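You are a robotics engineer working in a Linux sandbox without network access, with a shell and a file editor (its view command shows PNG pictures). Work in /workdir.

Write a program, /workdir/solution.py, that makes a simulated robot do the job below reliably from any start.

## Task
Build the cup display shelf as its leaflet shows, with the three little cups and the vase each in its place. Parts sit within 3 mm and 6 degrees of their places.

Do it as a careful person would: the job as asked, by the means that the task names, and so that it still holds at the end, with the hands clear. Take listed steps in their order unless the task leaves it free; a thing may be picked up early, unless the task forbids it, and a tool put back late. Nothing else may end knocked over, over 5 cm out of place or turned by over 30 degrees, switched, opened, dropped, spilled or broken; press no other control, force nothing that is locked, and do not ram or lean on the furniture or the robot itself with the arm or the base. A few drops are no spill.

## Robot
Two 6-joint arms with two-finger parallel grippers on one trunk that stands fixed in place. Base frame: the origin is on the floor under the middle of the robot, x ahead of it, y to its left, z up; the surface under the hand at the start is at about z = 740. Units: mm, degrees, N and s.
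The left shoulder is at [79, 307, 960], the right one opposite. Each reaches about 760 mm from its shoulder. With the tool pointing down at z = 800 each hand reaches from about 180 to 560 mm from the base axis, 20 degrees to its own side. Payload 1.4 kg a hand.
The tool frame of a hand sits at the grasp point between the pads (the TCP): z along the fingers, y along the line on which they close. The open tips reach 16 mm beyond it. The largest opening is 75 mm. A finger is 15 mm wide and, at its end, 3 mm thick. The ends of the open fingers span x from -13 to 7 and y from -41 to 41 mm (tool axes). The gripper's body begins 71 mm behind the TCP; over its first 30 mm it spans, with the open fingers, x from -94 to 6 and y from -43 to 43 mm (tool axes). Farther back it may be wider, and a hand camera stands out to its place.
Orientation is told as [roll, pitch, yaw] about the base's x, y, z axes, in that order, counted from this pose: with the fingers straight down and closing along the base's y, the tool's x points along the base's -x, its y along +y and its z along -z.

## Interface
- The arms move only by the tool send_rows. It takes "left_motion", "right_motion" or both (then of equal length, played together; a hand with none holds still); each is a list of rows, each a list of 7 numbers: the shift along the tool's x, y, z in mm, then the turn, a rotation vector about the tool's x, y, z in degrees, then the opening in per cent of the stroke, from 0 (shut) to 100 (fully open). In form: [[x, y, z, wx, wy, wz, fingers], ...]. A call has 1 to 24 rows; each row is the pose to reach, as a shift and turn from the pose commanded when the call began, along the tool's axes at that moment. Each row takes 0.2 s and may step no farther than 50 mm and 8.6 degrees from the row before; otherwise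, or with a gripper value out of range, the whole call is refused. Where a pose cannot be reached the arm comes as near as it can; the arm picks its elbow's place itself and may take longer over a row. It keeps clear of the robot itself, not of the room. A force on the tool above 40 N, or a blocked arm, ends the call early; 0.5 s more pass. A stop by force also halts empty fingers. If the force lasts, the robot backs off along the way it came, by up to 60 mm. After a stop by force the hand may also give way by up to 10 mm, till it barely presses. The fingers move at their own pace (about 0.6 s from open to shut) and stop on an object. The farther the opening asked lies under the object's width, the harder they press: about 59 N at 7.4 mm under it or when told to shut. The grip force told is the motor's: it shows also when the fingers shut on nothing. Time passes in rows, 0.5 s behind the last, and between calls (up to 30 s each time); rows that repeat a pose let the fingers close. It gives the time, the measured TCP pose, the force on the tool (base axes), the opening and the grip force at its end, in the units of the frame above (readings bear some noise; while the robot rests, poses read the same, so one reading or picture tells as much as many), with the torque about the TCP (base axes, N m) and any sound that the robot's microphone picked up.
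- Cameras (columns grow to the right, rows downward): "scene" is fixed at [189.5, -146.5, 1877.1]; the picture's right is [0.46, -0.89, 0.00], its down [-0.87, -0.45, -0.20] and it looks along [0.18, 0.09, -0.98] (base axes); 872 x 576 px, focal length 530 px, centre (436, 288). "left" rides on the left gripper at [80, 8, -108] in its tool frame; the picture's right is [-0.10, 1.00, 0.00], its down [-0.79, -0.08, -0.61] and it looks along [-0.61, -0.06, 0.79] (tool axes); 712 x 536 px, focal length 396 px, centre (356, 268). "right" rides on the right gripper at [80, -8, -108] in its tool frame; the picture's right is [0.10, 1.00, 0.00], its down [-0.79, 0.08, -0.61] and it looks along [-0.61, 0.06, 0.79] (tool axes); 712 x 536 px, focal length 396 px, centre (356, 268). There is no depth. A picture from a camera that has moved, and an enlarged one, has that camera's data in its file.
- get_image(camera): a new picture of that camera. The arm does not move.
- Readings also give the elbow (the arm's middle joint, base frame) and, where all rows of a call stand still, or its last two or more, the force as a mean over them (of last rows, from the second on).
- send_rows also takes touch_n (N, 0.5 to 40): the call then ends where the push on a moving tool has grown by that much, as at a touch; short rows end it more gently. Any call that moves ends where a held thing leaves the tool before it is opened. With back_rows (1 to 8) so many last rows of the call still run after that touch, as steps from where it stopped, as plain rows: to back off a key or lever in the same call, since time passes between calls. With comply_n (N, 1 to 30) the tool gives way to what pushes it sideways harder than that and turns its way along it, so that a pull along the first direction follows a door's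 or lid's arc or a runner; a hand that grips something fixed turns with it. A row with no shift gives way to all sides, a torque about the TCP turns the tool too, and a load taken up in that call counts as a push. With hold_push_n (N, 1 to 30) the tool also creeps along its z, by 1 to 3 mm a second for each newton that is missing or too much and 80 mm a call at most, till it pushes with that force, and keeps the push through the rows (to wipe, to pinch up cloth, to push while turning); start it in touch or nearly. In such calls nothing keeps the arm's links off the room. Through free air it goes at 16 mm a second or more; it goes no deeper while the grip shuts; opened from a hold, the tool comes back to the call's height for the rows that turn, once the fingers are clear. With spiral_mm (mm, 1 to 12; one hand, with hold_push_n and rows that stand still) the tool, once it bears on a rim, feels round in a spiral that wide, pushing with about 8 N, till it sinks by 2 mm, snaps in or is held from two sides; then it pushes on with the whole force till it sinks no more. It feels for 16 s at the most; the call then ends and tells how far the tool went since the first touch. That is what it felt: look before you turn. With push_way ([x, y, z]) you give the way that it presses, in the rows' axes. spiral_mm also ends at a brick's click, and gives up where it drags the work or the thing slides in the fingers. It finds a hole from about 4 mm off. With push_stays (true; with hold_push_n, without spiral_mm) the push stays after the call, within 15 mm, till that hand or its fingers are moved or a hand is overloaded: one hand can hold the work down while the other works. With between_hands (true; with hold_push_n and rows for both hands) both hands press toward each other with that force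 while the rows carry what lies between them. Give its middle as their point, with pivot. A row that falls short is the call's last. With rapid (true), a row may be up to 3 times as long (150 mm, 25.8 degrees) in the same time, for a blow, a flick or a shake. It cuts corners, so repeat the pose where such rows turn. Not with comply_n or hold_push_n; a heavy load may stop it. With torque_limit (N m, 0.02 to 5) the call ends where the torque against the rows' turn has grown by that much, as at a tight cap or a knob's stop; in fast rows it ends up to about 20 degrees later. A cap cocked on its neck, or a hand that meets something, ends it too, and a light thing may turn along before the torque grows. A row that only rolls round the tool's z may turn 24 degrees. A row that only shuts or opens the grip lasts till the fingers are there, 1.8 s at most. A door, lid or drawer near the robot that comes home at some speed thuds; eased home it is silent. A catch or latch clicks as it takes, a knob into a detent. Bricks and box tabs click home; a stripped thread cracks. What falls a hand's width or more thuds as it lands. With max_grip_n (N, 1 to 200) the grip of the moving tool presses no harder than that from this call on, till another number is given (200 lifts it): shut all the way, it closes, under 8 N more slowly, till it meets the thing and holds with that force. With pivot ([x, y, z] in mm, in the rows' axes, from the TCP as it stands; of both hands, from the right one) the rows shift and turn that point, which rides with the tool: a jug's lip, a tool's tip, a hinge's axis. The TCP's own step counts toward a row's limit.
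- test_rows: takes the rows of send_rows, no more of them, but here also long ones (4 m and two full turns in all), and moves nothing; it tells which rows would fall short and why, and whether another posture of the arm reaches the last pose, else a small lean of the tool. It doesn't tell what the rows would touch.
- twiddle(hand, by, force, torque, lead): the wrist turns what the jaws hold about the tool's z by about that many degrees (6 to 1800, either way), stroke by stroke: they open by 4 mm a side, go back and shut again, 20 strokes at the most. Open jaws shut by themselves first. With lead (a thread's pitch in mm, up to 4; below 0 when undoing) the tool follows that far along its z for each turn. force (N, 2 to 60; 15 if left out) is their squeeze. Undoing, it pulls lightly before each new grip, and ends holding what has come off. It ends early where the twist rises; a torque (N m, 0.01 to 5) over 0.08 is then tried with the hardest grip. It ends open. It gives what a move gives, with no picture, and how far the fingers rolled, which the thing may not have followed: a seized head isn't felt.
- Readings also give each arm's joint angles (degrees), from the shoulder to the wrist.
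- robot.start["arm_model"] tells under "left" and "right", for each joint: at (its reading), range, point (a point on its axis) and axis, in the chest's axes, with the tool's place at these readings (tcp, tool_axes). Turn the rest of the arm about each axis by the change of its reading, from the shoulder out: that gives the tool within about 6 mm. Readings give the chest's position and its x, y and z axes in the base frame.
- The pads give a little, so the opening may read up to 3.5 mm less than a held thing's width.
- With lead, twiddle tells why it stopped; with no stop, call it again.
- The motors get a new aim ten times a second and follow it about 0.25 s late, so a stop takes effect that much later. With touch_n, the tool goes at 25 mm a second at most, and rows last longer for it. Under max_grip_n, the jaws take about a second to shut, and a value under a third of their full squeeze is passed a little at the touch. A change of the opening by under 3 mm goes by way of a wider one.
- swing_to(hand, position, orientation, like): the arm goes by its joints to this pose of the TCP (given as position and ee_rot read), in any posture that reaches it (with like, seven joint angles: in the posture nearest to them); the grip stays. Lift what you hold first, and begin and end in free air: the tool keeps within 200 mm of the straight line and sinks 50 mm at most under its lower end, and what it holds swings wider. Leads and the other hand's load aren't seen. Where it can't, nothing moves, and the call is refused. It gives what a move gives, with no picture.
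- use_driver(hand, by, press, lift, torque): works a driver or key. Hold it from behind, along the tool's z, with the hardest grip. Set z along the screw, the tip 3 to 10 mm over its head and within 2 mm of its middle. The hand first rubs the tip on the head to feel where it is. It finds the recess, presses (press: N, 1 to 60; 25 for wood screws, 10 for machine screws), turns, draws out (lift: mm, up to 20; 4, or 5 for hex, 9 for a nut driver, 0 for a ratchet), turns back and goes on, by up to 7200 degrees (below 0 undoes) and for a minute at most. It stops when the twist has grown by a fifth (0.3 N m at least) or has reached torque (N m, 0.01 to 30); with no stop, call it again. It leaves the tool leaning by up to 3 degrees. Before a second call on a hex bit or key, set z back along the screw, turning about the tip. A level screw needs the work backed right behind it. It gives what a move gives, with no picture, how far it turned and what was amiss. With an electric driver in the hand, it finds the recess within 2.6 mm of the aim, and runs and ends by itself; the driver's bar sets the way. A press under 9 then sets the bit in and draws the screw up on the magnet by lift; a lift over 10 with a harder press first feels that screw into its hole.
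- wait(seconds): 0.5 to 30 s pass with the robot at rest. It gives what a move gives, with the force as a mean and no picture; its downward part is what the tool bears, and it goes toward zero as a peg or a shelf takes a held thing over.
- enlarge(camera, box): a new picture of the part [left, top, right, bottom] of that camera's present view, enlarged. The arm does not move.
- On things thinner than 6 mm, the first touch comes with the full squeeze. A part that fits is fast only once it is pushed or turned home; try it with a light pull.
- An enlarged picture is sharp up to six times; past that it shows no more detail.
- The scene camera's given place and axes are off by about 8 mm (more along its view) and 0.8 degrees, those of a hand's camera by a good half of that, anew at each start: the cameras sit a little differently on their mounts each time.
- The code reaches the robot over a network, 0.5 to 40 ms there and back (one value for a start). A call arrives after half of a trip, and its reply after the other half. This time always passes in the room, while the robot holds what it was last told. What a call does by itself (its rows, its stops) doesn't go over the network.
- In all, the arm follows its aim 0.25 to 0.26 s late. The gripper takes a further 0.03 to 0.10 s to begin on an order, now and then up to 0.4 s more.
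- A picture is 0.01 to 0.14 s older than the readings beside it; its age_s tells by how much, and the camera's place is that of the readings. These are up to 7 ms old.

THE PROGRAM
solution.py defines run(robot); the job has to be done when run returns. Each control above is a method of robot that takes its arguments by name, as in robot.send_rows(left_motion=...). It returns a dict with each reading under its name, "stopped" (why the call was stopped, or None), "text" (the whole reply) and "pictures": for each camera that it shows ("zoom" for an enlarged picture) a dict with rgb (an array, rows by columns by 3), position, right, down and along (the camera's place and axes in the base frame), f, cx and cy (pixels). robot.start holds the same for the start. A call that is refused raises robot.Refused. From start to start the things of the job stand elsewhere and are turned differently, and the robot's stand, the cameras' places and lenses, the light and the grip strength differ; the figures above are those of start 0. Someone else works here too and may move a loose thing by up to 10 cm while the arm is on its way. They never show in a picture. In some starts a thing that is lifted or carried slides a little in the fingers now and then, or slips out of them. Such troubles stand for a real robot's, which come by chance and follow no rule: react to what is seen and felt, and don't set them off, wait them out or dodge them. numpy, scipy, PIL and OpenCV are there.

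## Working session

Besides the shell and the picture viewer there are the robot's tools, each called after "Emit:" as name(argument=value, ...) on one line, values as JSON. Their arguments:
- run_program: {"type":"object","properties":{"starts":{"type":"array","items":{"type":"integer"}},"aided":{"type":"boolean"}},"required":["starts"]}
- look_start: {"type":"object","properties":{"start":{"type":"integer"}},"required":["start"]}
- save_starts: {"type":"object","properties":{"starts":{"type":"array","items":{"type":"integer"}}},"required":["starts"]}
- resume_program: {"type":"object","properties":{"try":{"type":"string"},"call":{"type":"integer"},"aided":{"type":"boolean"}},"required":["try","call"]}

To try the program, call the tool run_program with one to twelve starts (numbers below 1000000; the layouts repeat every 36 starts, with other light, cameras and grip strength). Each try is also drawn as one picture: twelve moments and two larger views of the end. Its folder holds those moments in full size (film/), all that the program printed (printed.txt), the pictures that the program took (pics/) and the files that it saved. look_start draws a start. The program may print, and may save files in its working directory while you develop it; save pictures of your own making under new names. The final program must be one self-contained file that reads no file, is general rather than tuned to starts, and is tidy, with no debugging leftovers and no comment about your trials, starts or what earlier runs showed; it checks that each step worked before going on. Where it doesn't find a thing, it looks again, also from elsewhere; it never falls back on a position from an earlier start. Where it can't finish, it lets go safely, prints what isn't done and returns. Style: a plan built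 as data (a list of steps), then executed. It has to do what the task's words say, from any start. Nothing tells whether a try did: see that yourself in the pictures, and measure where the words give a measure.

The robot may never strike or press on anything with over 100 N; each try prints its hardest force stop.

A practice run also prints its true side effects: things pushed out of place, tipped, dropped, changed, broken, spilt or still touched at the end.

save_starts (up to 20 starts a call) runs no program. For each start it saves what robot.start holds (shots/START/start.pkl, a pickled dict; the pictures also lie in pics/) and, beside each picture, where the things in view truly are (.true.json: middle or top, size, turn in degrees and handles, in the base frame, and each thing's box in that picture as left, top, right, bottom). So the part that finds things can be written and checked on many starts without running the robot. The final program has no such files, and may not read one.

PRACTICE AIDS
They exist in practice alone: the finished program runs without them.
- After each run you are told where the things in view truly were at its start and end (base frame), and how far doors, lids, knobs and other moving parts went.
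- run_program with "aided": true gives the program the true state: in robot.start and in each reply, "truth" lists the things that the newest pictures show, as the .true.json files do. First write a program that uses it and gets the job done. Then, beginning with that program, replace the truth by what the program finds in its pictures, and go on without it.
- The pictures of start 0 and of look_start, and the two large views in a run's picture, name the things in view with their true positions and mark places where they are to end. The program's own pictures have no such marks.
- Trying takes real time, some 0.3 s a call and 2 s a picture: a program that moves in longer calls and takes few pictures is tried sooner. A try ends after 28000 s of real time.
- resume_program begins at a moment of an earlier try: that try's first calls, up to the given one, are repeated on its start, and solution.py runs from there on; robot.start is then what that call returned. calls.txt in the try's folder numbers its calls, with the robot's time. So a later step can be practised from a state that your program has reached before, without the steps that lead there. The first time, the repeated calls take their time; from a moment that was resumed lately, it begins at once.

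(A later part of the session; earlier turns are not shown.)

```bash
cd /workdir; cat src/e_world.py
```

```text
class Hand:
    """An arm with its gripper and camera, and the errors between its readings and its true pose."""

    def __init__(self, name, belief):
        self.name, self.side = name, SIDES[name]
        self.base = belief.add(np.eye(4), [9, 7, 5, 0.8, 0.9, 0])
        self.offsets = belief.add(np.zeros(6), [2] * 6)
        self.sag = belief.add([0, 0.2, 0, 0.8, 0.2, 0], [0, 0.5, 0.6, 0.6, 0.4, 0])
        self.drift = belief.add(np.zeros(6), DRIFT)
        self.flange = belief.add(shift(2, 0, -1.5), [1.5, 1, 1.5, 0.4, 0.4, 0.7])
        self.mount = belief.add(MOUNTS[name], [5, 4, 6, 0.4, 0.4, 0.4])
        self.grip = belief.add(shift(*PAD), np.zeros(6))
        self.shoulder = shift(60, 300 * self.side, 960)
        self.q = self.width = self.part = self.grasp = self.hold = None

    def read(self, reply):
        T = shift(*reply[self.name + '_position'])
        T[:3, :3] = Rotation.from_euler('xyz', reply[self.name + '_ee_rot'], degrees=True).as_matrix()
        q = joint_angles(self.side, T @ DOWN)
        if self.q is not None:
            way = np.abs(q - self.q).max()
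            kept = np.exp(-way / 25)
            fresh = np.hypot(DRIFT * np.sqrt(1 - kept ** 2), PLAY * min(way / 0.3, 1))
            self.drift.restart(kept * self.drift.value, fresh, kept * self.drift.rows())
        self.q, self.width = q, reply[self.name + '_grip_width']

    @staticmethod
    def levers(q):
        """How gravity pulls on each joint."""
        a = q * DEG
        none, fore = 0 * a[..., 0], a[..., 1] + a[..., 2]
        return np.stack([none, np.sin(a[..., 1]), np.cos(fore), -np.sin(fore + a[..., 3]), -np.sin(a[..., 4]), none], -1)

    def true_angles(self, q):
        return q + self.offsets.value + self.drift.value + self.sag.value * self.levers(q)

    def stand(self):
        return self.shoulder @ self.base.value @ inv(self.shoulder)

    def pose(self, q=None):
        """The true pose of the tool at these readings."""
        return self.stand() @ tool_pose(self.side, self.true_angles(self.q if q is None else q)) @ self.flange.value

    def readings(self, T):
        """The joint readings at which the tool truly has these poses."""
        a = joint_angles(self.side, inv(self.stand()) @ T @ inv(self.flange.value))
        q = 2 * a - self.true_angles(a)
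        return q + a - self.true_angles(q)

    def balls(self, q=None):
        out = arm_balls(self.side, self.true_angles(self.q if q is None else q))
        out[..., :3] = moved(self.stand(), out[..., :3])
        return out

    def tool(self):
        a = self.true_angles(self.q)
        rows = self.offsets.rows() + self.drift.rows() + self.levers(self.q)[:, None] * self.sag.rows()
        arm = inv(self.shoulder) @ tool_pose(self.side, a), jacobian(self.side, a) @ rows
        return composed(composed((self.shoulder @ self.base.value, self.base.rows()), arm), self.flange.estimate())

    def camera(self):
        return composed(self.tool(), self.mount.estimate())

    def carried(self):
        """The pose of the held part in the tool's frame."""
        return self.grip.value @ self.hold


class Part:
    def __init__(self, name, shape, belief):
        self.name, self.shape = name, shape
        self.guess = belief.add(shape.rests(False)[0], np.zeros(6))
        self.support = self.hand = None
        self.found = self.built = self.fallen = False
        self.last_fit = None
        self.tint = np.zeros(3)

    def estimate(self):
        if self.hand is None:
            return self.guess.estimate()
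        held = composed(self.hand.tool(), self.hand.grip.estimate())
        return composed(held, (self.hand.hold, 0 * held[1]))

    @property
    def pose(self):
        return self.guess.value if self.hand is None else self.hand.pose() @ self.hand.carried()

    def shown(self):
        """Whether the last picture showed it where it is believed to be."""
        return self.found and self.last_fit is not None and self.last_fit.good

    @property
    def middle(self):
        return moved(self.pose, self.shape.centre[None])[0]


DRIFT = np.array([0.14, 0.1, 0.1, 0.1, 0.12, 0.12])
PLAY = np.array([0.08, 0.04, 0.04, 0.05, 0.05, 0.05])
GRIPPED = [1.2, 0.5, 1.2, 0.8, 2, 0.8]
SEATED = [0.35, 0.35, 0.15, 0.15, 0.3, 0.9]
WORK_AREA = ((190, 760), (-600, 540))
CELL = 10
CELLS = grid(np.arange(170, 800, CELL), np.arange(-660, 600, CELL), [TABLE + 1])
CELL_COLUMNS = len(np.unique(CELLS[:, 1]))
GLAZES = {'green': (-0.09, 0.07), 'blue': (-0.1, -0.15), 'white': (0.025, 0.015)}


class View:
    """A picture together with the camera that took it."""

    def __init__(self, world, data, hand):
        self.world, self.hand, self.picture = world, hand, Picture(data)
        self.camera = hand.camera if hand else world.scene.estimate
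        table = moved(inv(self.camera()[0]), CELLS[::7])
        table = table[self.picture.holds(table)]
        self.picture.balance(self.picture.pixels(table[~self.fixed([]).hide(np.zeros(3), table)]))

    def riding(self, without):
        """The solids that ride with the camera, in its frame."""
        if not self.hand:
            return []
        solids = [(s, T, 1.0) for s, T in gripper_solids(self.hand.width)]
        if self.hand.part and self.hand.part not in without:
            solids += [(s, self.hand.carried(), 1.0) for s in self.hand.part.shape.solids]
        return [(s, inv(self.hand.mount.value) @ T, grow) for s, T, grow in solids]

    def standing(self, without):
        """The other solids and balls that may hide something, in the room's frame."""
        solids, spheres = [(PLATFORM, np.eye(4), 5)], []
        for part in self.world.parts:
            if part.found and part not in without and (part.hand is None or part.hand is not self.hand):
                solids += [(s, T, -0.35) for T in [part.pose] for s in part.shape.solids]
        for hand in self.world.hands:
            spheres.append(hand.balls()[:8 if hand is self.hand else None] + (0, 0, 0, 4))
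            if hand is not self.hand:
                solids += [(s, tool @ T, 4) for tool in [hand.pose()] for s, T in gripper_solids(hand.width)]
        return solids, np.concatenate(spheres)

    def fixed(self, without):
        return Screens(self.riding(without))

    def sight(self, parts):
        """A sight of these parts, as one group in the frame of the first."""
        stand = parts[0].pose
        group = [(part.shape, inv(stand) @ part.pose) for part in parts]
        return Sight(self.picture, group, stand, Screens(*self.standing(parts)), self.fixed(parts))

    def cover(self, without):
        """Which pixels show the robot or a part that is already known."""
        mask = np.zeros(self.picture.rgb.shape[:2], np.uint8)
        to_camera = inv(self.camera()[0])
        solids, spheres = self.standing(without)
        for solid, T, _ in self.riding(without) + [(s, to_camera @ T, grow) for s, T, grow in solids]:
            corners = moved(T, solid.corners)
            if corners[:, 2].max() > 10:
                corners[:, 2] = corners[:, 2].clip(10)
                cv2.fillConvexPoly(mask, cv2.convexHull(self.picture.pixels(corners).astype(np.int32)), 1)
        for centre, radius in zip(moved(to_camera, spheres[:, :3]), spheres[:, 3]):
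            if centre[2] > radius:
                u, v = self.picture.pixels(centre)
                cv2.circle(mask, (int(u), int(v)), int(radius * self.picture.f / centre[2]), 1, -1)
        return cv2.dilate(mask, np.ones((5, 5), np.uint8)) > 0

    def candidates(self, sight, rest, cover, around):
        """A few poses on the table where the colours and the upper edges of a group fit the picture."""
        picture, to_camera = self.picture, inv(self.camera()[0])
        shape = sight.group[0][0]
        skins = [(s.colour, moved(rest @ T, s.centre + 0.8 * (s.skin - s.centre))) for s, T in sight.group]
        skins = [(colour, p[RANDOM.choice(len(p), max(20 // len(skins), 4))]) for colour, p in skins]
        lines = moved(rest, shape.edges if shape.profile is None else shape.outline(rest[2, :3] * 1e4))
        long = length(lines[:, 1] - lines[:, 0])
        lines = lines[RANDOM.choice(len(lines), 300, p=long / long.sum())]
        ways = unit(lines[:, 1] - lines[:, 0])
        rim = lines[:, 0] + RANDOM.random((300, 1)) * (lines[:, 1] - lines[:, 0])
        upper = (shape.distance(moved(inv(rest), rim + (0, 0, 2.5))) > 0.4) & (np.abs(ways[:, 2]) < 0.9)
        rim, ways = rim[upper][:36], ways[upper][:36]

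        def poses(x):
            return shift(x[:, 0], x[:, 1], 0) @ turn(Z, x[:, 2])

        def merit(x, blur):
            T = to_camera @ poses(x)
            total = 0
            for colour, points in skins:
                local = moved(T, points)
                pixels = picture.pixels(local)
                hidden = cover[picture.cells(pixels)] | ~picture.holds(local)
                total += np.where(hidden, 0.3, picture.coloured(pixels, colour)).mean(1) / len(skins)
            local = moved(T, rim)
            pixels = picture.pixels(local)
            normals = (picture.pixels(moved(T, rim + ways)) - pixels)[..., ::-1] * (-1, 1)
            gaps = picture.gap_to_edge(pixels, normals) * local[..., 2] / picture.f
            hidden = cover[picture.cells(pixels)] | ~picture.holds(local)
            return 0.6 * total + np.where(hidden, 0.25, 1 / (1 + (gaps / blur) ** 2)).mean(1)

        area = WORK_AREA if around is None else [(c - 140, c + 140) for c in around[:2]]
        spots = grid(*[np.arange(a, b, 5) for a, b in area], [moved(rest, shape.centre[None])[0, 2]])
        local = moved(to_camera, spots)
        pixels = picture.pixels(local)
        spots = spots[picture.holds(local) & ~cover[picture.cells(pixels)] & picture.coloured(pixels, shape.colour)]
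        if len(spots) < 4:
            return []
        count = int(np.clip(len(spots) * 12, 1500, 7000))
        x = np.c_[spots[RANDOM.choice(len(spots), count), :2], RANDOM.uniform(0, 360, count)]
        for blur in (6, 4.5, 3.2, 2.2):
            x = x[np.argsort(-merit(x, blur))]
            x = x[np.sort(np.unique(np.floor(x / (14, 14, 45)), axis=0, return_index=True)[1])[:int(blur * 12)]]
            step = 0.7 * blur * np.array([1, 1, 70 / shape.radius])
            x = np.r_[x, np.repeat(x, 14, 0) + RANDOM.normal(size=(14 * len(x), 3)) * step]
        merits, out = merit(x, 2.0), []
        while len(out) < 3 and merits.max() > 0.8:
            best = x[merits.argmax()]
            out.append(poses(best[None])[0] @ rest)
            merits[length(x[:, :2] - best[:2]) < 0.5 * shape.radius] = 0
        return out


class World:
    """All parts, both arms and the fixed camera, kept up to date from pictures."""

    def __init__(self, start):
        self.belief = Belief()
        self.hands = [Hand(name, self.belief) for name in SIDES]
        self.read(start)
        data = start['pictures']['scene']
        camera = shift(*data['position'])
        camera[:3, :3] = Rotation.from_matrix(np.array([data['right'], data['down'], data['along']]).T).as_matrix()
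        self.scene = self.belief.add(camera, [6, 6, 9, 0.6, 0.6, 0.6])
        self.parts = [Part(name, shape, self.belief) for name, shape in KIT]
        self.plinth, self.holder = self.parts[:2]
        for (x, y), shape in HOLDER_SLOTS.items():
            if shape:
                upright = next(p for p in self.parts if p.shape is shape and not p.support)
                self.rest_on(upright, self.holder, self.holder.pose @ shift(x, y, HOLDER.top), [0.6, 0.6, 0.1, 0.3, 0.5, 2])
        self.bare, self.seen = np.zeros(len(CELLS)), np.zeros(len(CELLS))
        self.walls, self.floor = [box((570, 900), (-900, 900), (TABLE, TABLE + 330))], TABLE + 150

    def read(self, reply):
        for hand in self.hands:
            hand.read(reply)

    def standing(self, without=None):
        """The parts whose places are known and that are not in a hand."""
        return [p for p in self.parts if p.found and p.hand is None and p is not without]

    def family(self, part):
        """A part and everything that stands on it."""
        return [part] + [p for child in self.parts if child.support is part for p in self.family(child)]

    def rest_on(self, part, support, pose, sigma):
        part.support = support
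        part.guess.restart(pose, sigma, adjoint(inv(pose) @ support.pose) @ support.guess.rows() if support else None)

    def take(self, hand, part, grasp):
        """The fingers have shut on a part: they square it between them, but leave it free to lie off along the pads."""
        pads = part.pose @ grasp.pose @ shift(*PAD)
        off = between(pads, hand.pose() @ shift(*PAD)) * (1, 0, 1, 0, 1, 0)
        hand.grip.restart(shift(*PAD), GRIPPED)
        hand.part, hand.grasp, hand.hold = part, grasp, inv(grasp.pose @ shift(*PAD) @ motion(off))
        if part.support:
            self.shake(part.support, 0.8, 0.4)
        part.hand, part.support, part.built = hand, None, False

    def leave(self, part, support, pose, sigma):
        hand = part.hand
        hand.part = part.hand = None
        self.rest_on(part, support, pose, sigma)

    def lose(self, part):
        if part.hand:
            self.leave(part, None, part.pose, np.zeros(6))
        for lost in self.family(part):
            lost.found = False
        part.support, part.built, part.fallen = None, False, part.shape.falls != []

    def shake(self, part, slide, swivel):
        """The part may have slid on the table by about so much, with all that stands on it."""
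        rows = sum(p.guess.rows().T @ adjoint(inv(p.pose) @ shift(*part.middle)) for p in self.family(part))
        self.belief.cov += (rows * np.square([slide, slide, 0, 0, 0, swivel])) @ rows.T

    def study(self, view):
        """Fits every part that the picture should show, the best visible first."""
        camera = view.camera()[0]
        shown = []
        for part in self.parts:
            part.last_fit = None
            if part.found and view.picture.holds(moved(inv(camera) @ part.pose, part.shape.skin)).any():
                shown.append((len(view.sight([part]).samples(inv(camera) @ part.pose)[0]), part))
        doubtful = [part for count, part in sorted(shown, key=lambda s: -s[0]) if count >= 18 and not self.follow(view, part)]
        for part in doubtful:
            if not self.follow(view, part):
                self.doubt(view, part)

    def follow(self, view, part, usual=None):
        """Fits a part where it is believed to be; tells whether it is there."""
        def predict():
            return relative(view.camera(), part.estimate())

        pose, rows = predict()
        sight = view.sight([part])
        fit = part.last_fit = sight.fit(pose, self.belief.spread(rows))
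        if fit is None:
            return False
        fit.good = fit.match >= (usual or part.shape.usual) and fit.surprise < 5.5 and sight.colour_share(fit.pose) > 0.45
        if fit.good:
            self.belief.learn(predict, fit)
            if part.shape is CUP:
                wall = np.r_[ring(22.8, 24, 24), ring(21.8, 32, 24)]
                pixels = view.picture.pixels(moved(fit.pose, wall[sight.shown(fit.pose, wall)]))
                hues = view.picture.hues[view.picture.cells(pixels)][:, :2]
                part.tint += np.r_[hues.sum(0), len(hues)] * (view.picture.f / fit.pose[2, 3]) ** 2
        return fit.good

    def doubt(self, view, part):
        """A part does not show well where it should.  It may have been moved, or only be hard to see."""
        fit = part.last_fit
        if fit is None:
            return
        if part.support is None and part.hand is None and self.detect(view, part, part.middle, fit.match + 0.12):
            return
        if self.follow(view, part, part.shape.usual - 0.15):
            return
        alone = Sight(view.picture, [(part.shape, np.eye(4))])
        if part.support is None and part.hand is None and fit.count > max(45, 0.7 * len(alone.samples(fit.pose)[0])):
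            if fit.match < 0.45 and view.sight([part]).colour_share(fit.pose) < (2 if part.shape is CUP else 0.7):
                for lost in self.family(part):
                    lost.found = False

    def detect(self, view, part, around=None, least=0.0):
        """Looks for a part on the table, anywhere or around a place; tells whether it was found."""
        family, shape = self.family(part), part.shape
        sight, cover = view.sight(family), view.cover(family)
        camera, rows = view.camera()
        others = [p for p in self.standing() if p not in family]
        results = []
        for rest in shape.rests(part.fallen):
            for pose in view.candidates(sight, rest, cover, around):
                if any(p.shape.distance(moved(inv(p.pose) @ pose, shape.skin)).min() < -6 for p in others):
                    continue
                level = adjoint(inv(pose) @ shift(*pose[:3, 3]))
                spread = level.T @ self.belief.spread(adjoint(inv(pose) @ camera) @ rows) @ level
                spread[[0, 1, 5]] = spread[:, [0, 1, 5]] = 0
                spread = level @ (spread + np.diag(np.square([3, 3, 0, 0, 0, 250 / shape.radius]))) @ level.T
                spread += np.diag(np.square([0, 0, *shape.wobble, 0]))
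                fits = []
                for twin in [np.eye(4), HALF_TURN] if part is self.plinth else [np.eye(4)]:
                    sight.stand = pose @ twin
                    fit = sight.fit(inv(camera) @ sight.stand, adjoint(twin) @ spread @ adjoint(twin).T)
                    if fit:
                        fits.append((fit.match, sight.stand, fit))
                if not fits:
                    continue
                fits.sort(key=lambda f: -f[0])
                _, sight.stand, fit = fits[0]
                whole = Sight(view.picture, sight.group).samples(fit.pose, anywhere=True)[0]
                clear = len(fits) == 1 or (fit.match - fits[1][0]) * fit.count > 3.5
                if (clear and fit.match > max(shape.usual + 0.03, least) and fit.count > max(40, 0.72 * len(whole))
                        and sight.colour_share(fit.pose) > 0.65 and self.stands_free(view, sight, cover)):
                    results.append((fit.match, sight.stand, fit))
        if not results:
            return False
        _, pose, fit = max(results, key=lambda r: r[0])
        change = pose @ inv(part.pose)
        for p in family:
            p.guess.value, p.found = change @ p.guess.value, True
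        if len(family) == 1:
            part.guess.restart(pose, [0, 0, *shape.wobble, 0] if pose[2, 2] > 0.9 else [0.5, 0.5, 0.5, 1, 1, 1])
        part.tint = np.zeros(3)
        self.shake(part, 40, 0 if shape.profile is not None and abs(pose[2, 2]) > 0.9 else 20)
        self.belief.learn(lambda: relative(view.camera(), part.estimate()), fit)
        for p in family:
            self.follow(view, p, p.shape.usual - 0.05)
        return True

    @staticmethod
    def stands_free(view, sight, cover):
        """Whether a small thing is surrounded by table, and so is not a print or a piece of something else."""
        shape = sight.group[0][0]
        middle = moved(sight.stand, shape.centre[None])[0]
        local = moved(inv(view.camera()[0]), ring(shape.radius + 16, TABLE, 40) + (*middle[:2], 0))
        pixels = view.picture.pixels(local[view.picture.holds(local)])
        pixels = pixels[~cover[view.picture.cells(pixels)]]
        return shape.radius > 60 or len(pixels) < 5 or view.picture.coloured(pixels, 'table').mean() > 0.4

    def detect_missing(self, view):
        failed = []
        for part in self.parts:
            if not part.found and part.support is None and (part.shape, part.fallen) not in failed:
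                if not self.detect(view, part):
                    failed.append((part.shape, part.fallen))

    def find_camera(self, view):
        """Learns where a hand's camera sits from the outline of the fingers."""
        mount = view.hand.mount

        def predict():
            return relative(mount.estimate(), (np.eye(4), 0 * mount.rows()))

        pose, rows = predict()
        fit = Sight(view.picture, [(Fingers(view.hand.width), np.eye(4))]).fit(pose, self.belief.spread(rows))
        if fit and fit.match > 0.75:
            self.belief.learn(predict, fit)
        return bool(fit and fit.match > 0.75)

    def map_table(self, view):
        """Counts for each cell of the table how often it was in view, and how often it looked bare."""
        picture, local = view.picture, moved(inv(view.camera()[0]), CELLS)
        pixels = picture.pixels(local)
        cover = cv2.dilate(view.cover([]).astype(np.uint8), np.ones((13, 13), np.uint8))
        seen = picture.holds(local) & (cover[picture.cells(pixels)] == 0)
        gap = np.min([picture.gap_to_edge(pixels, np.array(n)) for n in ((1, 0), (1, 1), (0, 1), (-1, 1))], 0)
        self.seen += seen
        self.bare += seen & picture.coloured(pixels, 'table') & (gap * local[:, 2] / picture.f > 0.6 * CELL)

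    def find_walls(self):
        """Whatever stands behind the work area is taken as a wall that begins where the bare table ends."""
        xs, ys = np.unique(CELLS[:, 0]), np.unique(CELLS[:, 1])
        taken = ((self.bare < 0.5 * self.seen) & (CELLS[:, 0] > 520)).reshape(len(xs), len(ys))
        front = np.where(taken.any(0), xs[taken.argmax(0)], xs[-1])
        nearest = max(p.middle[0] for p in self.parts if p.found) + 25
        spread = np.concatenate([moved(p.pose, p.shape.corners) for p in self.parts if p.found])
        self.kit_area = box(*np.array([spread.min(0), spread.max(0)]).T[:2], (0, 2 * TABLE))
        self.walls, self.floor = [], TABLE
        for i in range(0, len(ys), 9):
            x = max(np.median(front[max(i - 2, 0):i + 11]), nearest)
            lean = [(x + far + 0.15 * z, y, TABLE + z) for far in (0, 300) for y in (ys[i], ys[i] + 90) for z in (0, 310)]
            self.walls.append(Solid(lean))

    def cup(self, glaze):
        """The cup whose colour is most like this glaze, given that each glaze occurs once."""
        cups = [p for p in self.parts if p.shape is CUP]
        tints = np.array([p.tint[:2] / max(p.tint[2], 1e-6) for p in cups])
        order = max(itertools.permutations(GLAZES), key=lambda names: (tints * [GLAZES[n] for n in names]).sum())
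        return cups[order.index(glaze)]


KIT = [('plinth', PLINTH), ('holder', HOLDER), ('four-slot board', FOUR_SLOT), ('three-slot board', THREE_SLOT),
       ('top board', TOP_BOARD), ('vase', VASE)] + [('tall upright', TALL)] * 2 + [('short upright', SHORT)] * 4 \
    + [('crest', CREST)] * 2 + [('cup', CUP)] * 3
```

```bash
cd /workdir; cat src/f_plan.py src/g_arm.py
```

```text
# ---------------------------------------------------------------- planning grasps and paths

FAR = 60.0
HOVER = 35.0
LIFT = 42.0
TRANSIT_MARGIN = 28.0
EASY = 12.0
JOINT_WEIGHTS = np.array([7.0, 6, 6, 4, 4, 2])


class Obstacles:
    """Everything that a hand has to keep clear of."""

    def __init__(self, world, hand, parts):
        self.hand, self.floor = hand, world.floor
        self.things = [(p.shape.hull, p.shape.solids, p.pose, 0) for p in parts]
        self.things += [(s, [s], np.eye(4), 6) for s in world.walls + [PLATFORM, POLE]]
        self.corners = np.concatenate([np.zeros((0, 3))] + [moved(p.pose, p.shape.corners) for p in parts])
        other = next(h for h in world.hands if h is not hand)
        self.balls = np.r_[other.balls(), [(*(other.pose() @ (-40, 0, -40, 1))[:3], 80)]]

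    def gaps(self, points, radii=0.0):
        """How far each point or ball is from the nearest obstacle."""
        gaps = np.minimum(points[..., 2] - self.floor, FAR + radii)
        low, high = [f(points.reshape(-1, 3), 0) for f in (np.min, np.max)]
        for hull, solids, T, margin in self.things:
            corners = moved(T, hull.corners)
            if np.maximum(corners.min(0) - high, low - corners.max(0)).max() < gaps.max():
                local = moved(inv(T), points)
                near = hull.box_distance(local) - margin < gaps
                if near.any():
                    gaps[near] = np.minimum(gaps[near], np.min([s.distance(local[near]) for s in solids], 0) - margin)
        return gaps - radii

    def arm_gaps(self, q):
        arm = self.hand.balls(q)[..., 3:, :]
        mutual = length(arm[..., None, :3] - self.balls[:, :3]) - arm[..., None, 3] - self.balls[:, 3]
        return np.minimum(self.gaps(arm[..., :3], arm[..., 3]), mutual.min(-1) - 20).min(-1)

    def gripper_gap(self, tools, width):
        """The least distance of the gripper from any obstacle over these tool poses."""
        gap = self.gaps(moved(tools, gripper_points(width))).min()
        corners = moved(inv(tools), self.corners[length(self.corners - tools[0, :3, 3]) < 170])
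        return min([gap] + [s.distance(corners - T[:3, 3]).min(initial=FAR) for s, T in gripper_solids(width)])

    def clearances(self, q):
        """The room round the arm, its gripper and its load at each of these readings."""
        points = thinned(gripper_points(self.hand.width), 14)
        if self.hand.part:
            points = np.r_[points, moved(self.hand.carried(), thinned(self.hand.part.shape.skin, 12))]
        return np.minimum(self.gaps(moved(self.hand.pose(q), points)).min(-1), self.arm_gaps(q))

    def route(self, goal):
        """Postures that lead from the present one to the goal along straight lines of the joints."""
        hand = self.hand
        ends = np.array([hand.q, goal])
        tight = self.clearances(ends)
        places = hand.pose(ends)[:, :3, 3]

        def free(a, b, margin):
            q = np.linspace(a, b, int(length((b - a) * JOINT_WEIGHTS) / 22) + 2)
            away = length(hand.pose(q)[:, None, :3, 3] - places)
            return (self.clearances(q) > (tight - 3 + 0.35 * away).min(1).clip(max=margin)).all()

        if free(*ends, TRANSIT_MARGIN):
            return [goal]
        tools = hand.pose(ends)
        raised = [shift(0, 0, up) @ T @ turn(Y, tilt) for T in tools for up in (40, 90, 150) for tilt in (0, -12, 12)]
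        vias = hand.readings(np.array(raised))
        for margin, count in ((TRANSIT_MARGIN, 50), (TRANSIT_MARGIN * 0.7, 150), (TRANSIT_MARGIN * 0.4, 200)):
            share = RANDOM.uniform(-0.1, 1.1, (count, 1))
            extra = ends[0] + share * (ends[1] - ends[0]) + (0, -14, -10, 5, 0, 0) + RANDOM.normal(size=(count, 6)) * 12
            nodes = np.r_[vias, extra]
            nodes = nodes[room_to_limits(nodes) > 3]
            nodes = np.r_[ends, nodes[self.clearances(nodes) > min(margin, tight.min())]]
            costs, checked = length((nodes[:, None] - nodes) * JOINT_WEIGHTS) + 80, set()
            while len(checked) < 300:
                before = shortest_path(costs, indices=1, return_predecessors=True)[1]
                if before[0] < 0:
                    break
                path = [0]
                while path[-1] != 1:
                    path.append(before[path[-1]])
                for leg in set(zip(path, path[1:])) - checked:
                    checked.add(leg)
                    if not free(*nodes[list(leg)], margin):
                        costs[leg] = costs[leg[::-1]] = np.inf
                        break
                else:
                    return list(nodes[path[1:]])
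        return None


class Grasp:
    """The tool's pose in a part's frame and the part's width there.

    opening: that of the fingers on their way in and out; depth: how far back they are clear of the part.
    """

    def __init__(self, pose, width, opening, depth):
        self.pose, self.width, self.opening, self.depth = pose, width, opening, depth


class Grasps:
    """All ways to grip a shape, each with a cost for how poor a hold it gives."""
    known = {}

    def __init__(self, grasps, costs):
        self.all, self.costs = grasps, np.array(costs)
        self.poses, self.depths = np.array([g.pose for g in grasps]), np.array([g.depth for g in grasps])
        outlines = {w: thinned(gripper_points(w), 26) for w in {g.opening for g in grasps}}
        self.outlines = np.array([np.resize(outlines[g.opening], (90, 3)) for g in grasps])

    @classmethod
    def of(cls, shape):
        if shape not in cls.known:
            found, backs = {}, np.arange(0, 100, 5.0)
            tips = moved(shift(0, 0, -backs), thinned(gripper_points(0), 8))
            for point, axis, width in shape.grips:
                in_slot = isinstance(shape, Board) and axis == X
                opening = min(width + (8.5 if in_slot else 20), 75)
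                points = moved(shift(0, 0, -backs[:6:2]), gripper_points(opening))
                angles = np.arange(130, 235, 5) if in_slot else np.arange(0, 360, 10)
                jaws = shift(*point) @ turn(Z, 90 * (axis == X)) @ turn(Y, angles)
                for T in np.r_[jaws, jaws @ HALF_TURN] @ shift(*-PAD):
                    key, own = tuple(np.rint(T[:3] * 9.7).ravel()), moved(inv(T), shape.corners)
                    if key in found or min(s.distance(own - at[:3, 3]).min() for s, at in gripper_solids(opening)) < 1.8:
                        continue
                    gap = shape.distance(moved(T, points)).min()
                    if gap > 1.8:
                        depth = backs[(shape.hull.distance(moved(T, tips)).min(1) > 5).argmax()]
                        cost = length(point - shape.centre) / 70 + 4 / gap + depth / 80
                        for twin in shape.twins @ T:
                            found[tuple(np.rint(twin[:3] * 9.7).ravel())] = Grasp(twin, width, opening, depth), cost
            cls.known[shape] = cls(*zip(*found.values()))
        return cls.known[shape]


class Spot:
    """A pose in which a part can rest, with what each grasp by each hand costs there.

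    The costs begin as rough figures and are settled one by one, when a plan needs them.
    onward is the same spot at the time when the part is taken from it again.
    """

    def __init__(self, pose, support=None, entry=0.0, toll=0.0, twin=None):
        self.pose, self.support, self.entry, self.toll, self.twin = pose, support, entry, toll, twin
        self.costs = self.posture = self.settled = self.obstacles = self.grasps = None
        self.onward = self

    @staticmethod
    def stages(tools, depths):
        """The tool at the grasp, lifted from it and drawn back from it."""
        return np.stack([tools, shift(0, 0, LIFT) @ tools, tools @ shift(0, 0, -depths - HOVER)], -3)

    def rate(self, obstacles, grasps):
        self.obstacles, self.grasps, tools = obstacles, grasps, self.pose @ grasps.poses
        self.posture = np.full((len(obstacles), len(tools)), np.inf)
        self.costs, self.settled = self.posture.copy(), np.zeros(self.posture.shape, bool)
        likely = np.flatnonzero((moved(tools, PALM.corners)[..., 2].min(1) > TABLE + 6) & (tools[:, 2, 2] < 0.1))
        for i, near in enumerate(obstacles):
            room = room_to_limits(near.hand.readings(self.stages(tools[likely], grasps.depths[likely]))).min(1)
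            fit, room = likely[room > 3], room[room > 3]
            if len(fit):
                tilt = np.arccos(-tools[fit, 2, 2].clip(-1, 1)) / DEG
                self.posture[i, fit] = (tilt / 45) ** 2 + 3 * np.exp(-room / 6) + grasps.costs[fit] / 2
                gap = near.gaps(moved(tools[fit], grasps.outlines[fit])).min(1)
                camera = near.gaps(moved(tools[fit], ARM_BALLS[6][-2:, :3]), ARM_BALLS[6][-2:, 3]).min(1)
                rough = 1 + 5 / gap.clip(0.1) + 15 / camera.clip(0.1)
                self.costs[i, fit] = np.where((gap > 2) & (camera > 7), self.posture[i, fit] + rough, np.inf)
        return self

    def settle(self, i, j):
        obstacles, grasp = self.obstacles[i], self.grasps.all[j]
        tool = self.pose @ grasp.pose
        self.costs[i, j], self.settled[i, j] = np.inf, True
        gap = obstacles.gripper_gap(tool @ shift(0, 0, -np.linspace(0, 1, 5) ** 1.3 * (grasp.depth + HOVER)), grasp.opening)
        if gap > 2:
            lifted = obstacles.gripper_gap(shift(0, 0, np.array([14, 28, LIFT])) @ tool, grasp.width)
            arm = obstacles.arm_gaps(obstacles.hand.readings(self.stages(tool, grasp.depth))).min()
            if lifted > 3 and arm > 7:
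                self.costs[i, j] = self.posture[i, j] + 5 / gap + 8 / lifted + 15 / arm


def cheapest_chain(*layers):
    """The cheapest way through one spot of each layer: its cost and (hand, grasp, from, to) for each leg."""
    useful = np.any([np.isfinite(spot.onward.costs) for layer in layers[:-1] for spot in layer], 0)
    ways = np.argwhere(useful)
    while len(ways):
        spent, leaving, arriving = np.zeros(1), [], []
        for here, there in zip(layers, layers[1:]):
            leaving.append(np.array([spot.onward.costs[useful] for spot in here]) + spent[:, None])
            arriving.append(np.array([spot.costs[useful] + spot.toll for spot in there]) + leaving[-1].min(0))
            spent = arriving[-1].min(1)
        if not np.isfinite(spent.min()):
            break
        chain, to = [], spent.argmin()
        for k in reversed(range(len(leaving))):
            way = arriving[k][to].argmin()
            start = leaving[k][:, way].argmin()
            chain.insert(0, (*ways[way], layers[k][start].onward, layers[k + 1][to]))
            to = start
        rough = [(spot, i, j) for i, j, *spots in chain for spot in spots if not spot.settled[i, j]]
        if not rough:
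            return spent.min(), [(a.obstacles[i].hand, a.grasps.all[j], a, b) for i, j, a, b in chain]
        for spot, i, j in rough:
            spot.settle(i, j)
    return None


def stations(world, part, others):
    """Spots where a part may be put down, to be gripped anew."""
    shape, holder, spots = part.shape, world.holder, []
    obstacles = Obstacles(world, world.hands[0], others)
    obstacles.floor = 0
    if shape.tenon and holder.found:
        for x, y in HOLDER_SLOTS:
            pose = holder.pose @ shift(x, y, HOLDER.top)
            if obstacles.gaps(moved(pose, np.array([[0, 0, 20.0]])))[0] > 12:
                spots.append(Spot(pose, holder, TENON, toll=3))
    places = grid(np.arange(230, 600, 12), np.arange(-520, 520, 15), [0])
    bare = (world.bare > 0.6 * world.seen) | (world.seen == 0) & (world.kit_area.distance(CELLS) < 0)
    for rest in shape.rests(True)[isinstance(shape, Upright):]:
        for yaw in range(0, 360 if rest[2, 2] < 0.9 else 180 if shape.profile is None else 1, 30):
            poses = shift(*places.T) @ turn(Z, yaw) @ rest
            points = moved(poses, np.r_[thinned(shape.skin, 20), shape.hull.corners[::max(len(shape.hull.corners) // 8, 1)]])
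            under = np.rint((points[..., :2] - CELLS[0, :2]) / CELL).astype(int)
            fine = bare[(under[..., 0] * CELL_COLUMNS + under[..., 1]).clip(0, len(CELLS) - 1)].mean(1) > 0.85
            if fine.any():
                poses, room = poses[fine], obstacles.gaps(points[fine]).min(1)
                merits = room - length(poses[:, :2, 3] - grid((300, 420), (-350, -120, 120, 350))[:, None]) / 3 - 1e3 * (room < 9)
                spots += [Spot(poses[i], toll=3 + 25 / room[i]) for i in set(merits.argmax(1)) if room[i] >= 9]
    return spots


def plan_transfer(world, part, goal, others, later=None):
    """How to bring a part to the goal spot among the others: its cost and its legs, by way of stations if need be.

    With later, the part goes to a station now, and on to the goal only when those things stand round it.
    """
    if part.hand:
        hands, grasps = [part.hand], Grasps([copy.copy(part.hand.grasp)], [0])
        grasps.all[0].pose = grasps.poses[0] = inv(part.hand.carried())
    else:
        hands, grasps = world.hands, Grasps.of(part.shape)

    def rated(spots, things):
        obstacles = [Obstacles(world, hand, things) for hand in hands]
        return [spot.rate(obstacles, grasps) for spot in spots]

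    start = rated([Spot(part.pose, part.support)], others)
    if part.hand:
        start[0].costs[:], start[0].settled[:] = 0, True
    goals = rated([Spot(goal.pose @ T, goal.support, goal.entry, twin=T) for T in part.shape.twins], later or others)
    best = None if later else cheapest_chain(start, goals)
    if best is None or (best[0] > EASY and not part.hand):
        stops = last = rated(stations(world, part, others), others)
        if not stops or part.hand:
            return cheapest_chain(start, stops) if stops else best
        if later:
            last = [copy.copy(spot) for spot in stops]
            for spot, onward in zip(last, rated([Spot(spot.pose) for spot in stops], later)):
                spot.onward = onward
        best = min(best, cheapest_chain(start, last, goals), key=cost_of) or cheapest_chain(start, stops, last, goals)
    return best


def cost_of(plan):
    return plan[0] if plan else np.inf


def viewpoint(world, hand, target, distance, used=()):
    """The cost and the readings of a good posture for looking at a point, away from the camera places used."""
    bearing, slope, far, roll, up, aside = RANDOM.normal((0, 60, 0, 180, -10, 0), (60, 14, 0.2, 40, 9, 9), (6000, 6)).T
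    cameras = shift(*target) @ turn(Z, bearing - 90) @ turn(X, -90 - slope) @ shift(0, 0, -distance * np.exp(far))
    cameras = cameras @ turn(Z, roll) @ turn(X, up) @ turn(Y, aside)
    q = hand.readings(cameras @ inv(hand.mount.value))
    costs = ((slope - 60) / 15) ** 2 + (5 * far) ** 2 + ((up + 9) / 9) ** 2 + (aside / 12) ** 2 + (bearing / 90) ** 2
    costs += np.nan_to_num((q[:, [0, 4, 5]] / (45, 35, 80)) ** 2).sum(1)
    for place in used:
        costs += 6 * np.exp(-length(cameras[:, :3, 3] - place) / (0.3 * distance))
    obstacles = Obstacles(world, hand, world.standing())
    order = np.argsort(costs)
    for batch in np.array_split(order[room_to_limits(q[order]) > 5], 25):
        for i in batch[obstacles.clearances(q[batch]) > 35] if len(batch) else ():
            return costs[i], q[i]
    return np.inf, None


# ---------------------------------------------------------------- moving an arm

FRICTION = np.array([0.3, 1.25, 0.75, 0.6, 0.6, 0.8])
SHIVER = (1, 1, -1, 1, -1, 1)
BRISK, GENTLE = 1.8, 1.35


class Setback(Exception):
    """Something did not go as planned; the step is taken up anew from what is seen."""


class Arm:
    """Drives a hand.  Its joints stick within a degree or so of their aim.

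    On the way the aim therefore leads by that much, and for an exact place the aim shivers round it,
    less and less, till the joints lie in the middle.
    """

    def __init__(self, robot, world, hand):
        self.robot, self.world, self.hand = robot, world, hand
        self.aim, self.opening = hand.q.copy(), 75.0
        self.droop = np.array([0.08, 0.2, 0.35, -0.1, 0, -0.08])
        self.friction = FRICTION.copy()

    def send(self, path, **options):
        """Aims at these readings, one after the other."""
        side, path = self.hand.side, np.r_[[self.aim], path - self.droop]
        poses = tool_pose(side, path)
        steps = between(poses[:-1], poses[1:])
        counts = np.maximum(length(steps[:, :3]) / 45, length(steps[:, 3:]) / 7.2).astype(int) + 1
        path = np.concatenate([np.linspace(a, b, n + 1)[1:] for a, b, n in zip(path, path[1:], counts)])
        for aims in np.array_split(path, (len(path) + 23) // 24):
            rows = np.c_[between(tool_pose(side, self.aim), tool_pose(side, aims)), np.full(len(aims), self.opening / 0.75)]
            reply = self.robot.send_rows(**{self.hand.name + '_motion': rows.tolist()}, **options)
            self.world.read(reply)
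            self.aim = aims[-1]
            if reply['stopped']:
                self.anchor(reply)
                raise Setback(reply['stopped'])

    def anchor(self, reply):
        """After a stop the aim is not known, so it is set to where the arm is."""
        name = self.hand.name
        self.aim = self.hand.q.copy()
        try:
            self.world.read(self.robot.swing_to(hand=name, position=reply[name + '_position'],
                                                orientation=reply[name + '_ee_rot'], like=reply[name + '_joint angles']))
        except self.robot.Refused:
            pass

    def led(self, path):
        """The rows that make the joints follow a path of readings and stop at its end."""
        lead = (np.diff(path, axis=0) * len(path) / 0.4).clip(-self.friction, self.friction)
        return np.r_[path[1:] + lead, [path[-1] + lead[-1]] * 2]

    def travel(self, goal):
        """Goes to these readings along a path that keeps clear of everything."""
        vias = Obstacles(self.world, self.hand, self.world.standing()).route(goal)
        if vias is None:
            raise Setback('no free path')
        legs = []
        for a, b in zip([self.hand.q] + vias, vias):
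            share = np.linspace(0, 1, int(length((b - a) * JOINT_WEIGHTS) / 28) + 4)[:, None]
            legs.append(self.led(a + (b - a) * (share - 0.1 * np.sin(2 * np.pi * share))))
        self.send(np.concatenate(legs + [[goal]]))

    def readings(self, tools):
        q = self.hand.readings(tools)
        if room_to_limits(np.atleast_2d(q)).min() < 0.5:
            raise Setback('out of reach')
        return q

    def slide(self, tool):
        """Goes straight to a pose of the tool."""
        start = self.hand.pose()
        way = between(start, tool)
        shares = np.linspace(0, 1, int(max(length(way[:3]) / 5, length(way[3:]) / 2)) + 3)
        path = self.readings(np.array([start @ motion(way * share) for share in shares]))
        self.send(np.r_[self.led(path), path[-1:]])

    def shiver(self, tool, strength=GENTLE, free=True):
        """Eases over a short way to a pose of the tool; in free air it also learns how far the joints droop."""
        start, goal = self.hand.q, self.readings(tool)
        k = np.arange(22)[:, None]
        swing = np.where(k // 2 % 2, 1, -1) * (strength + (0.9 - strength) * k / 21) * self.friction * SHIVER
        self.send(np.r_[start + (goal - start) * ((k + 1) / 13).clip(max=1) + swing, [goal]])
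        if free:
            self.droop += 0.6 * (self.hand.q - goal).clip(-0.5, 0.5)

    def ease(self, tool):
        if length(between(self.hand.pose(), tool)[:3]) > 12:
            self.slide(tool @ shift(*3 * unit((inv(tool) @ self.hand.pose())[:3, 3])))
        self.shiver(tool)

    def jaws(self, opening, **options):
        self.opening = opening
        self.send(np.array([self.aim + self.droop] * 2), **options)
```

```bash
cd /workdir; cat src/h_job.py
```

```text
# ---------------------------------------------------------------- the job

class Step:
    """Puts a part on one that is in place, so far along it, or a board on two uprights."""

    def __init__(self, name, shape, on, at=0.0, glaze=None):
        self.name, self.shape, self.on, self.at, self.glaze = name, shape, on, at, glaze

    def goal(self, placed):
        under = [placed[name] for name in self.on]
        if len(under) == 1:
            pose = under[0].pose @ shift(self.at, 0, under[0].shape.top)
        else:
            level = placed['plinth'].pose
            a, b = [(inv(level) @ p.pose @ (0, 0, p.shape.high, 1))[:3] for p in under]
            pose = level @ shift(*(a + b) / 2) @ turn(Z, np.arctan2(b[1] - a[1], b[0] - a[0]) / DEG)
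        return Spot(pose, placed['plinth'], 0 if self.shape.profile is not None else TENON)


PLAN = [
    Step('low left upright', SHORT, on=['plinth'], at=-115),
    Step('low middle upright', SHORT, on=['plinth'], at=20),
    Step('tall right upright', TALL, on=['plinth'], at=115),
    Step('green cup', CUP, on=['plinth'], at=-47.5, glaze='green'),
    Step('vase', VASE, on=['plinth'], at=67.5),
    Step('four-slot board', FOUR_SLOT, on=['low left upright', 'low middle upright']),
    Step('blue cup', CUP, on=['four-slot board'], glaze='blue'),
    Step('tall left upright', TALL, on=['four-slot board'], at=-42.5),
    Step('second middle upright', SHORT, on=['four-slot board'], at=42.5),
    Step('three-slot board', THREE_SLOT, on=['second middle upright', 'tall right upright']),
    Step('top upright', SHORT, on=['three-slot board']),
    Step('top board', TOP_BOARD, on=['tall left upright', 'top upright']),
    Step('white cup', CUP, on=['top board'], glaze='white'),
    Step('left crest', CREST, on=['top board'], at=-95.5),
    Step('right crest', CREST, on=['top board'], at=95.5),
]

SURVEY = [(330, 400), (560, 380), (560, 90), (330, 90)]
PARKED = np.array([60.0, -10, 10, -15, 0, 0])
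FEELING = [(0, 0), (0, 0), (1.3, 0), (-1.3, 0), (0, 1.3), (0, -1.3)]
TRIES = 9


class Imagined:
    """A part where it will be."""

    def __init__(self, shape, pose):
        self.shape, self.pose = shape, pose


class Builder:
    def __init__(self, robot):
        self.robot, self.world = robot, World(robot.start)
        self.arms = {hand: Arm(robot, self.world, hand) for hand in self.world.hands}
        self.placed = {'plinth': self.world.plinth}

    # ------------------------------------------------------------ looking

    def look(self, hand=None):
        world, name = self.world, hand.name if hand else 'scene'
        view = View(world, self.robot.get_image(camera=name)['pictures'][name], hand)
        if hand and hand.width > 70 and world.floor > TABLE:
            world.find_camera(view)
        world.study(view)
        world.detect_missing(view)
        world.map_table(view)
        return view

    def look_at(self, target, distance, used, hands=None):
        """Looks at a point with a free hand, from a place that differs from the ones used."""
        hands = hands or [hand for hand in self.world.hands if not hand.part]
        (_, q), hand = min(((viewpoint(self.world, hand, target, distance, used), hand) for hand in hands),
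                           key=lambda choice: choice[0][0] + 2 * self.parked(choice[1]))
        if q is not None:
            used.append((hand.pose(q) @ hand.mount.value)[:3, 3])
            with contextlib.suppress(Setback):
                self.go(hand, q, 75)
                self.look(hand)

    def survey(self):
        world, used = self.world, []
        for hand in world.hands:
            self.park(hand)
        self.look()
        for hand in world.hands:
            for x, y in SURVEY:
                self.look_at((x, y * hand.side, TABLE), 420, used, [hand])
        if any(part.found for part in world.parts):
            world.find_walls()
        self.search(world.parts)

    def search(self, parts, near=None):
        """Looks round a place and then over the whole table, till these parts are found."""
        used = []
        targets = [((*near[:2], TABLE), far) for far in (330, 260, 400)] if near is not None else []
        targets += [((x, y, TABLE), far) for far in (300, 380) for y in (-450, -270, -90, 90, 270, 450) for x in (320, 540)]
        for target, far in targets:
            if not all(part.found for part in parts):
                self.look_at(target, far, used)

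    def sighted(self, part):
        """Whether a part shows where it is believed to be, if need be from other sides."""
        used = []
        for far in (230, 280, 200):
            if part.found and not part.shown():
                self.look_at(part.middle, far, used)
        return part.shown()

    # ------------------------------------------------------------ moving

    def parked(self, hand):
        return np.abs(hand.q - PARKED * (hand.side, 1, 1, 1, 1, 1)).max() < 5

    def park(self, hand):
        if not self.parked(hand):
            self.arms[hand].travel(PARKED * (hand.side, 1, 1, 1, 1, 1))

    def go(self, hand, q, opening=None):
        """Takes a hand through free air, once the other has made way."""
        for other in self.world.hands:
            if other is not hand:
                self.park(other)
        if opening:
            self.arms[hand].opening = opening
        self.arms[hand].travel(q)

    def pick(self, part, hand, grasp):
        world, arm, planned = self.world, self.arms[hand], part.pose

        def tool(back):
            return part.pose @ grasp.pose @ shift(0, 0, -back)

        self.go(hand, arm.readings(tool(grasp.depth + HOVER)), grasp.opening)
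        arm.shiver(tool(grasp.depth + HOVER), BRISK)
        for back in (grasp.depth, 0):
            self.look(hand)
            if not part.shown():
                arm.slide(hand.pose() @ shift(0, 0, -HOVER * (back == 0)))
                if not self.sighted(part):
                    world.lose(part)
                raise Setback('it does not show where it was')
            change = between(planned, part.pose)
            if length(change[:3]) > 12 or length(change[3:]) > 8:
                arm.slide(hand.pose() @ shift(0, 0, -HOVER * (back == 0)))
                raise Setback('it lies elsewhere')
            arm.ease(tool(back))
        for _ in range(2):
            if length(between(tool(0), hand.pose())[:3]) > 1.6:
                arm.shiver(tool(0), free=False)
        arm.jaws(0, max_grip_n=part.shape.squeeze)
        if not -4.5 < hand.width - grasp.width < 2.5:
            width = hand.width
            self.back_off(hand, grasp)
            world.shake(part.support or part, 4, 4)
            raise Setback(f'the fingers shut at {width:.0f} mm')
        world.take(hand, part, grasp)
        start = hand.pose()
        if part.shape.tenon:
            arm.shiver(shift(0, 0, 8) @ start, free=False)
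        arm.slide(shift(0, 0, LIFT) @ start)
        self.inspect(hand)

    def back_off(self, hand, grasp):
        """Opens the fingers and draws them off a part."""
        arm, start = self.arms[hand], hand.pose()
        arm.jaws(grasp.opening, max_grip_n=200)
        arm.shiver(start @ shift(0, 0, -8), free=False)
        arm.slide(start @ shift(0, 0, -grasp.depth - HOVER))

    def inspect(self, hand):
        """Sees how the part lies in the fingers, in which it may have slid."""
        part = hand.part
        if hand.width < 0.5 * hand.grasp.width:
            self.world.lose(part)
            raise Setback('it has slipped out')
        hand.grip.loosen([0.25, 0.05, 0.25, 0.1, 0.5, 0.1])
        view = self.look(hand)
        for slide in (1, 3):
            if not part.shown():
                hand.grip.loosen(np.array([2.5, 0.3, 2.5, 0.6, 5, 0.6]) * slide)
                self.world.follow(view, part, part.shape.usual - 0.1)

    def put(self, part, spot, goal):
        """Sets the held part down at a spot; goal() tells that spot's pose as it is known at the time."""
        world, hand = self.world, part.hand
        arm, twin = self.arms[hand], np.eye(4) if spot.twin is None else spot.twin

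        def tool(up, aside=(0, 0)):
            return shift(0, 0, up) @ goal() @ shift(*aside, 0) @ twin @ inv(hand.carried())

        def miss(up=0.0):
            """How far the part's feet lie off to the side at most, and how far too high on average."""
            off = moved(part.pose @ inv(twin), part.shape.feet) - moved(goal(), part.shape.feet)
            return length(off[:, :2]).max(), off[:, 2].mean() - up

        self.go(hand, arm.readings(tool(LIFT)))
        arm.shiver(tool(LIFT), BRISK)
        self.inspect(hand)
        above = spot.entry + 3.5
        for aside in FEELING:
            for _ in range(4):
                arm.ease(tool(above))
                self.inspect(hand)
                side, high = miss(above)
                if side < 1.0 and abs(high) < 2 or not spot.support and side < 4:
                    break
            if not spot.entry:
                break
            arm.shiver(tool(spot.entry - 5.5, aside), free=False)
            world.shake(spot.support, 0.4, 0.2)
            if miss()[1] < spot.entry - 2.5:
                break
        else:
            arm.slide(tool(LIFT))
            raise Setback('it does not go in')
        for depth in (2, 4, 7):
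            arm.shiver(tool(-depth), free=False)
            if spot.support:
                world.shake(spot.support, 0.4, 0.2)
            self.inspect(hand)
            if 1.0 - depth < miss()[1] < 1.2:
                break
        if miss()[1] > 3:
            arm.shiver(shift(0, 0, 10) @ hand.pose(), free=False)
            arm.slide(tool(LIFT))
            raise Setback('it does not go home')
        if spot.entry:
            world.leave(part, spot.support, goal(), SEATED)
        else:
            turned = part.shape.profile is not None and goal()[2, 2] > 0.9
            level = shift(*(part.pose @ inv(twin) - goal())[:2, 3], 0) @ goal()
            world.leave(part, spot.support, level, [1, 1, 0.1, 0.1, 0.1, 0] if turned else [1, 1, 0.5, 0.7, 0.7, 1.5])
        self.back_off(hand, hand.grasp)
        self.look(hand)

    # ------------------------------------------------------------ the steps

    def candidates(self, step):
        if step.glaze:
            return [self.world.cup(step.glaze)]
        parts = [p for p in self.world.parts if p.shape is step.shape and not p.built]
        return [p for p in parts if p.hand] or parts

    def transfer(self, part, leg, goal=None):
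        """Carries out one leg of a plan."""
        hand, grasp, _, spot = leg
        local = inv(spot.support.pose) @ spot.pose if spot.support else spot.pose
        if not part.hand:
            self.pick(part, hand, grasp)
        self.put(part, spot, goal or (lambda: spot.support.pose @ local if spot.support else local))

    def think_ahead(self):
        """Plays the steps through in the mind, and fetches now whatever the growing shelf would shut in."""
        world = self.world
        placed, later = dict(self.placed), world.standing()
        for step in PLAN:
            goal = step.goal(placed)
            parts = [p for p in self.candidates(step) if p in later]
            if parts:
                plans = {p: plan_transfer(world, p, goal, [t for t in later if t is not p]) for p in parts}
                part = min(parts, key=lambda p: cost_of(plans[p]))
                later.remove(part)
                for _ in range(4):
                    early = cost_of(plans[part]) > EASY and plan_transfer(world, part, goal, world.standing(part), later)
                    if cost_of(early) >= cost_of(plans[part]) - 1:
                        break
                    try:
                        self.transfer(part, early[1][0])
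                    except Setback as setback:
                        self.recover(step, setback)
                    plans[part] = plan_transfer(world, part, goal, later)
            placed[step.name] = Imagined(step.shape, goal.pose)
            later.append(placed[step.name])

    def in_place(self, step, part):
        off = between(step.goal(self.placed).pose, part.pose)
        return length(off[:3]) < 2 and length(off[3:5]) < 4 and (abs(off[5]) < 4 or step.shape.profile is not None)

    def recover(self, step, setback):
        print(f'{step.name}: {setback}')
        for hand in self.world.hands:
            if hand.part and hand.width < 0.5 * hand.grasp.width:
                self.world.lose(hand.part)
        for part in self.world.parts:
            if not part.found and part.support is None:
                self.search([part], part.middle)

    def do(self, step):
        """Carries out a step; tells whether its part is seen in its place."""
        world = self.world
        for _ in range(TRIES):
            try:
                goal = step.goal(self.placed)
                plans = {p: plan_transfer(world, p, goal, world.standing(p)) for p in self.candidates(step) if p.found}
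                part = min(plans, key=lambda p: cost_of(plans[p]), default=None)
                if not part or not plans[part]:
                    raise Setback('no way to grip it' if part else 'it is not to be seen')
                for leg in plans[part][1]:
                    final = leg[3].twin is not None
                    self.transfer(part, leg, (lambda: step.goal(self.placed).pose) if final else None)
                    if not self.sighted(part):
                        world.lose(part)
                        raise Setback('it has not stayed where it was put')
                    if final and self.in_place(step, part):
                        part.built, self.placed[step.name] = True, part
                        return True
            except Setback as setback:
                self.recover(step, setback)
        return False

    def finish(self):
        for hand in self.world.hands:
            with contextlib.suppress(Setback):
                self.park(hand)


def run(robot):
    builder = Builder(robot)
    builder.survey()
    builder.think_ahead()
    for step in PLAN:
        if not builder.do(step):
            break
    builder.finish()
    missing = [step.name for step in PLAN if step.name not in builder.placed]
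    print('Not done: ' + ', '.join(missing) if missing else 'The shelf is built.')
```

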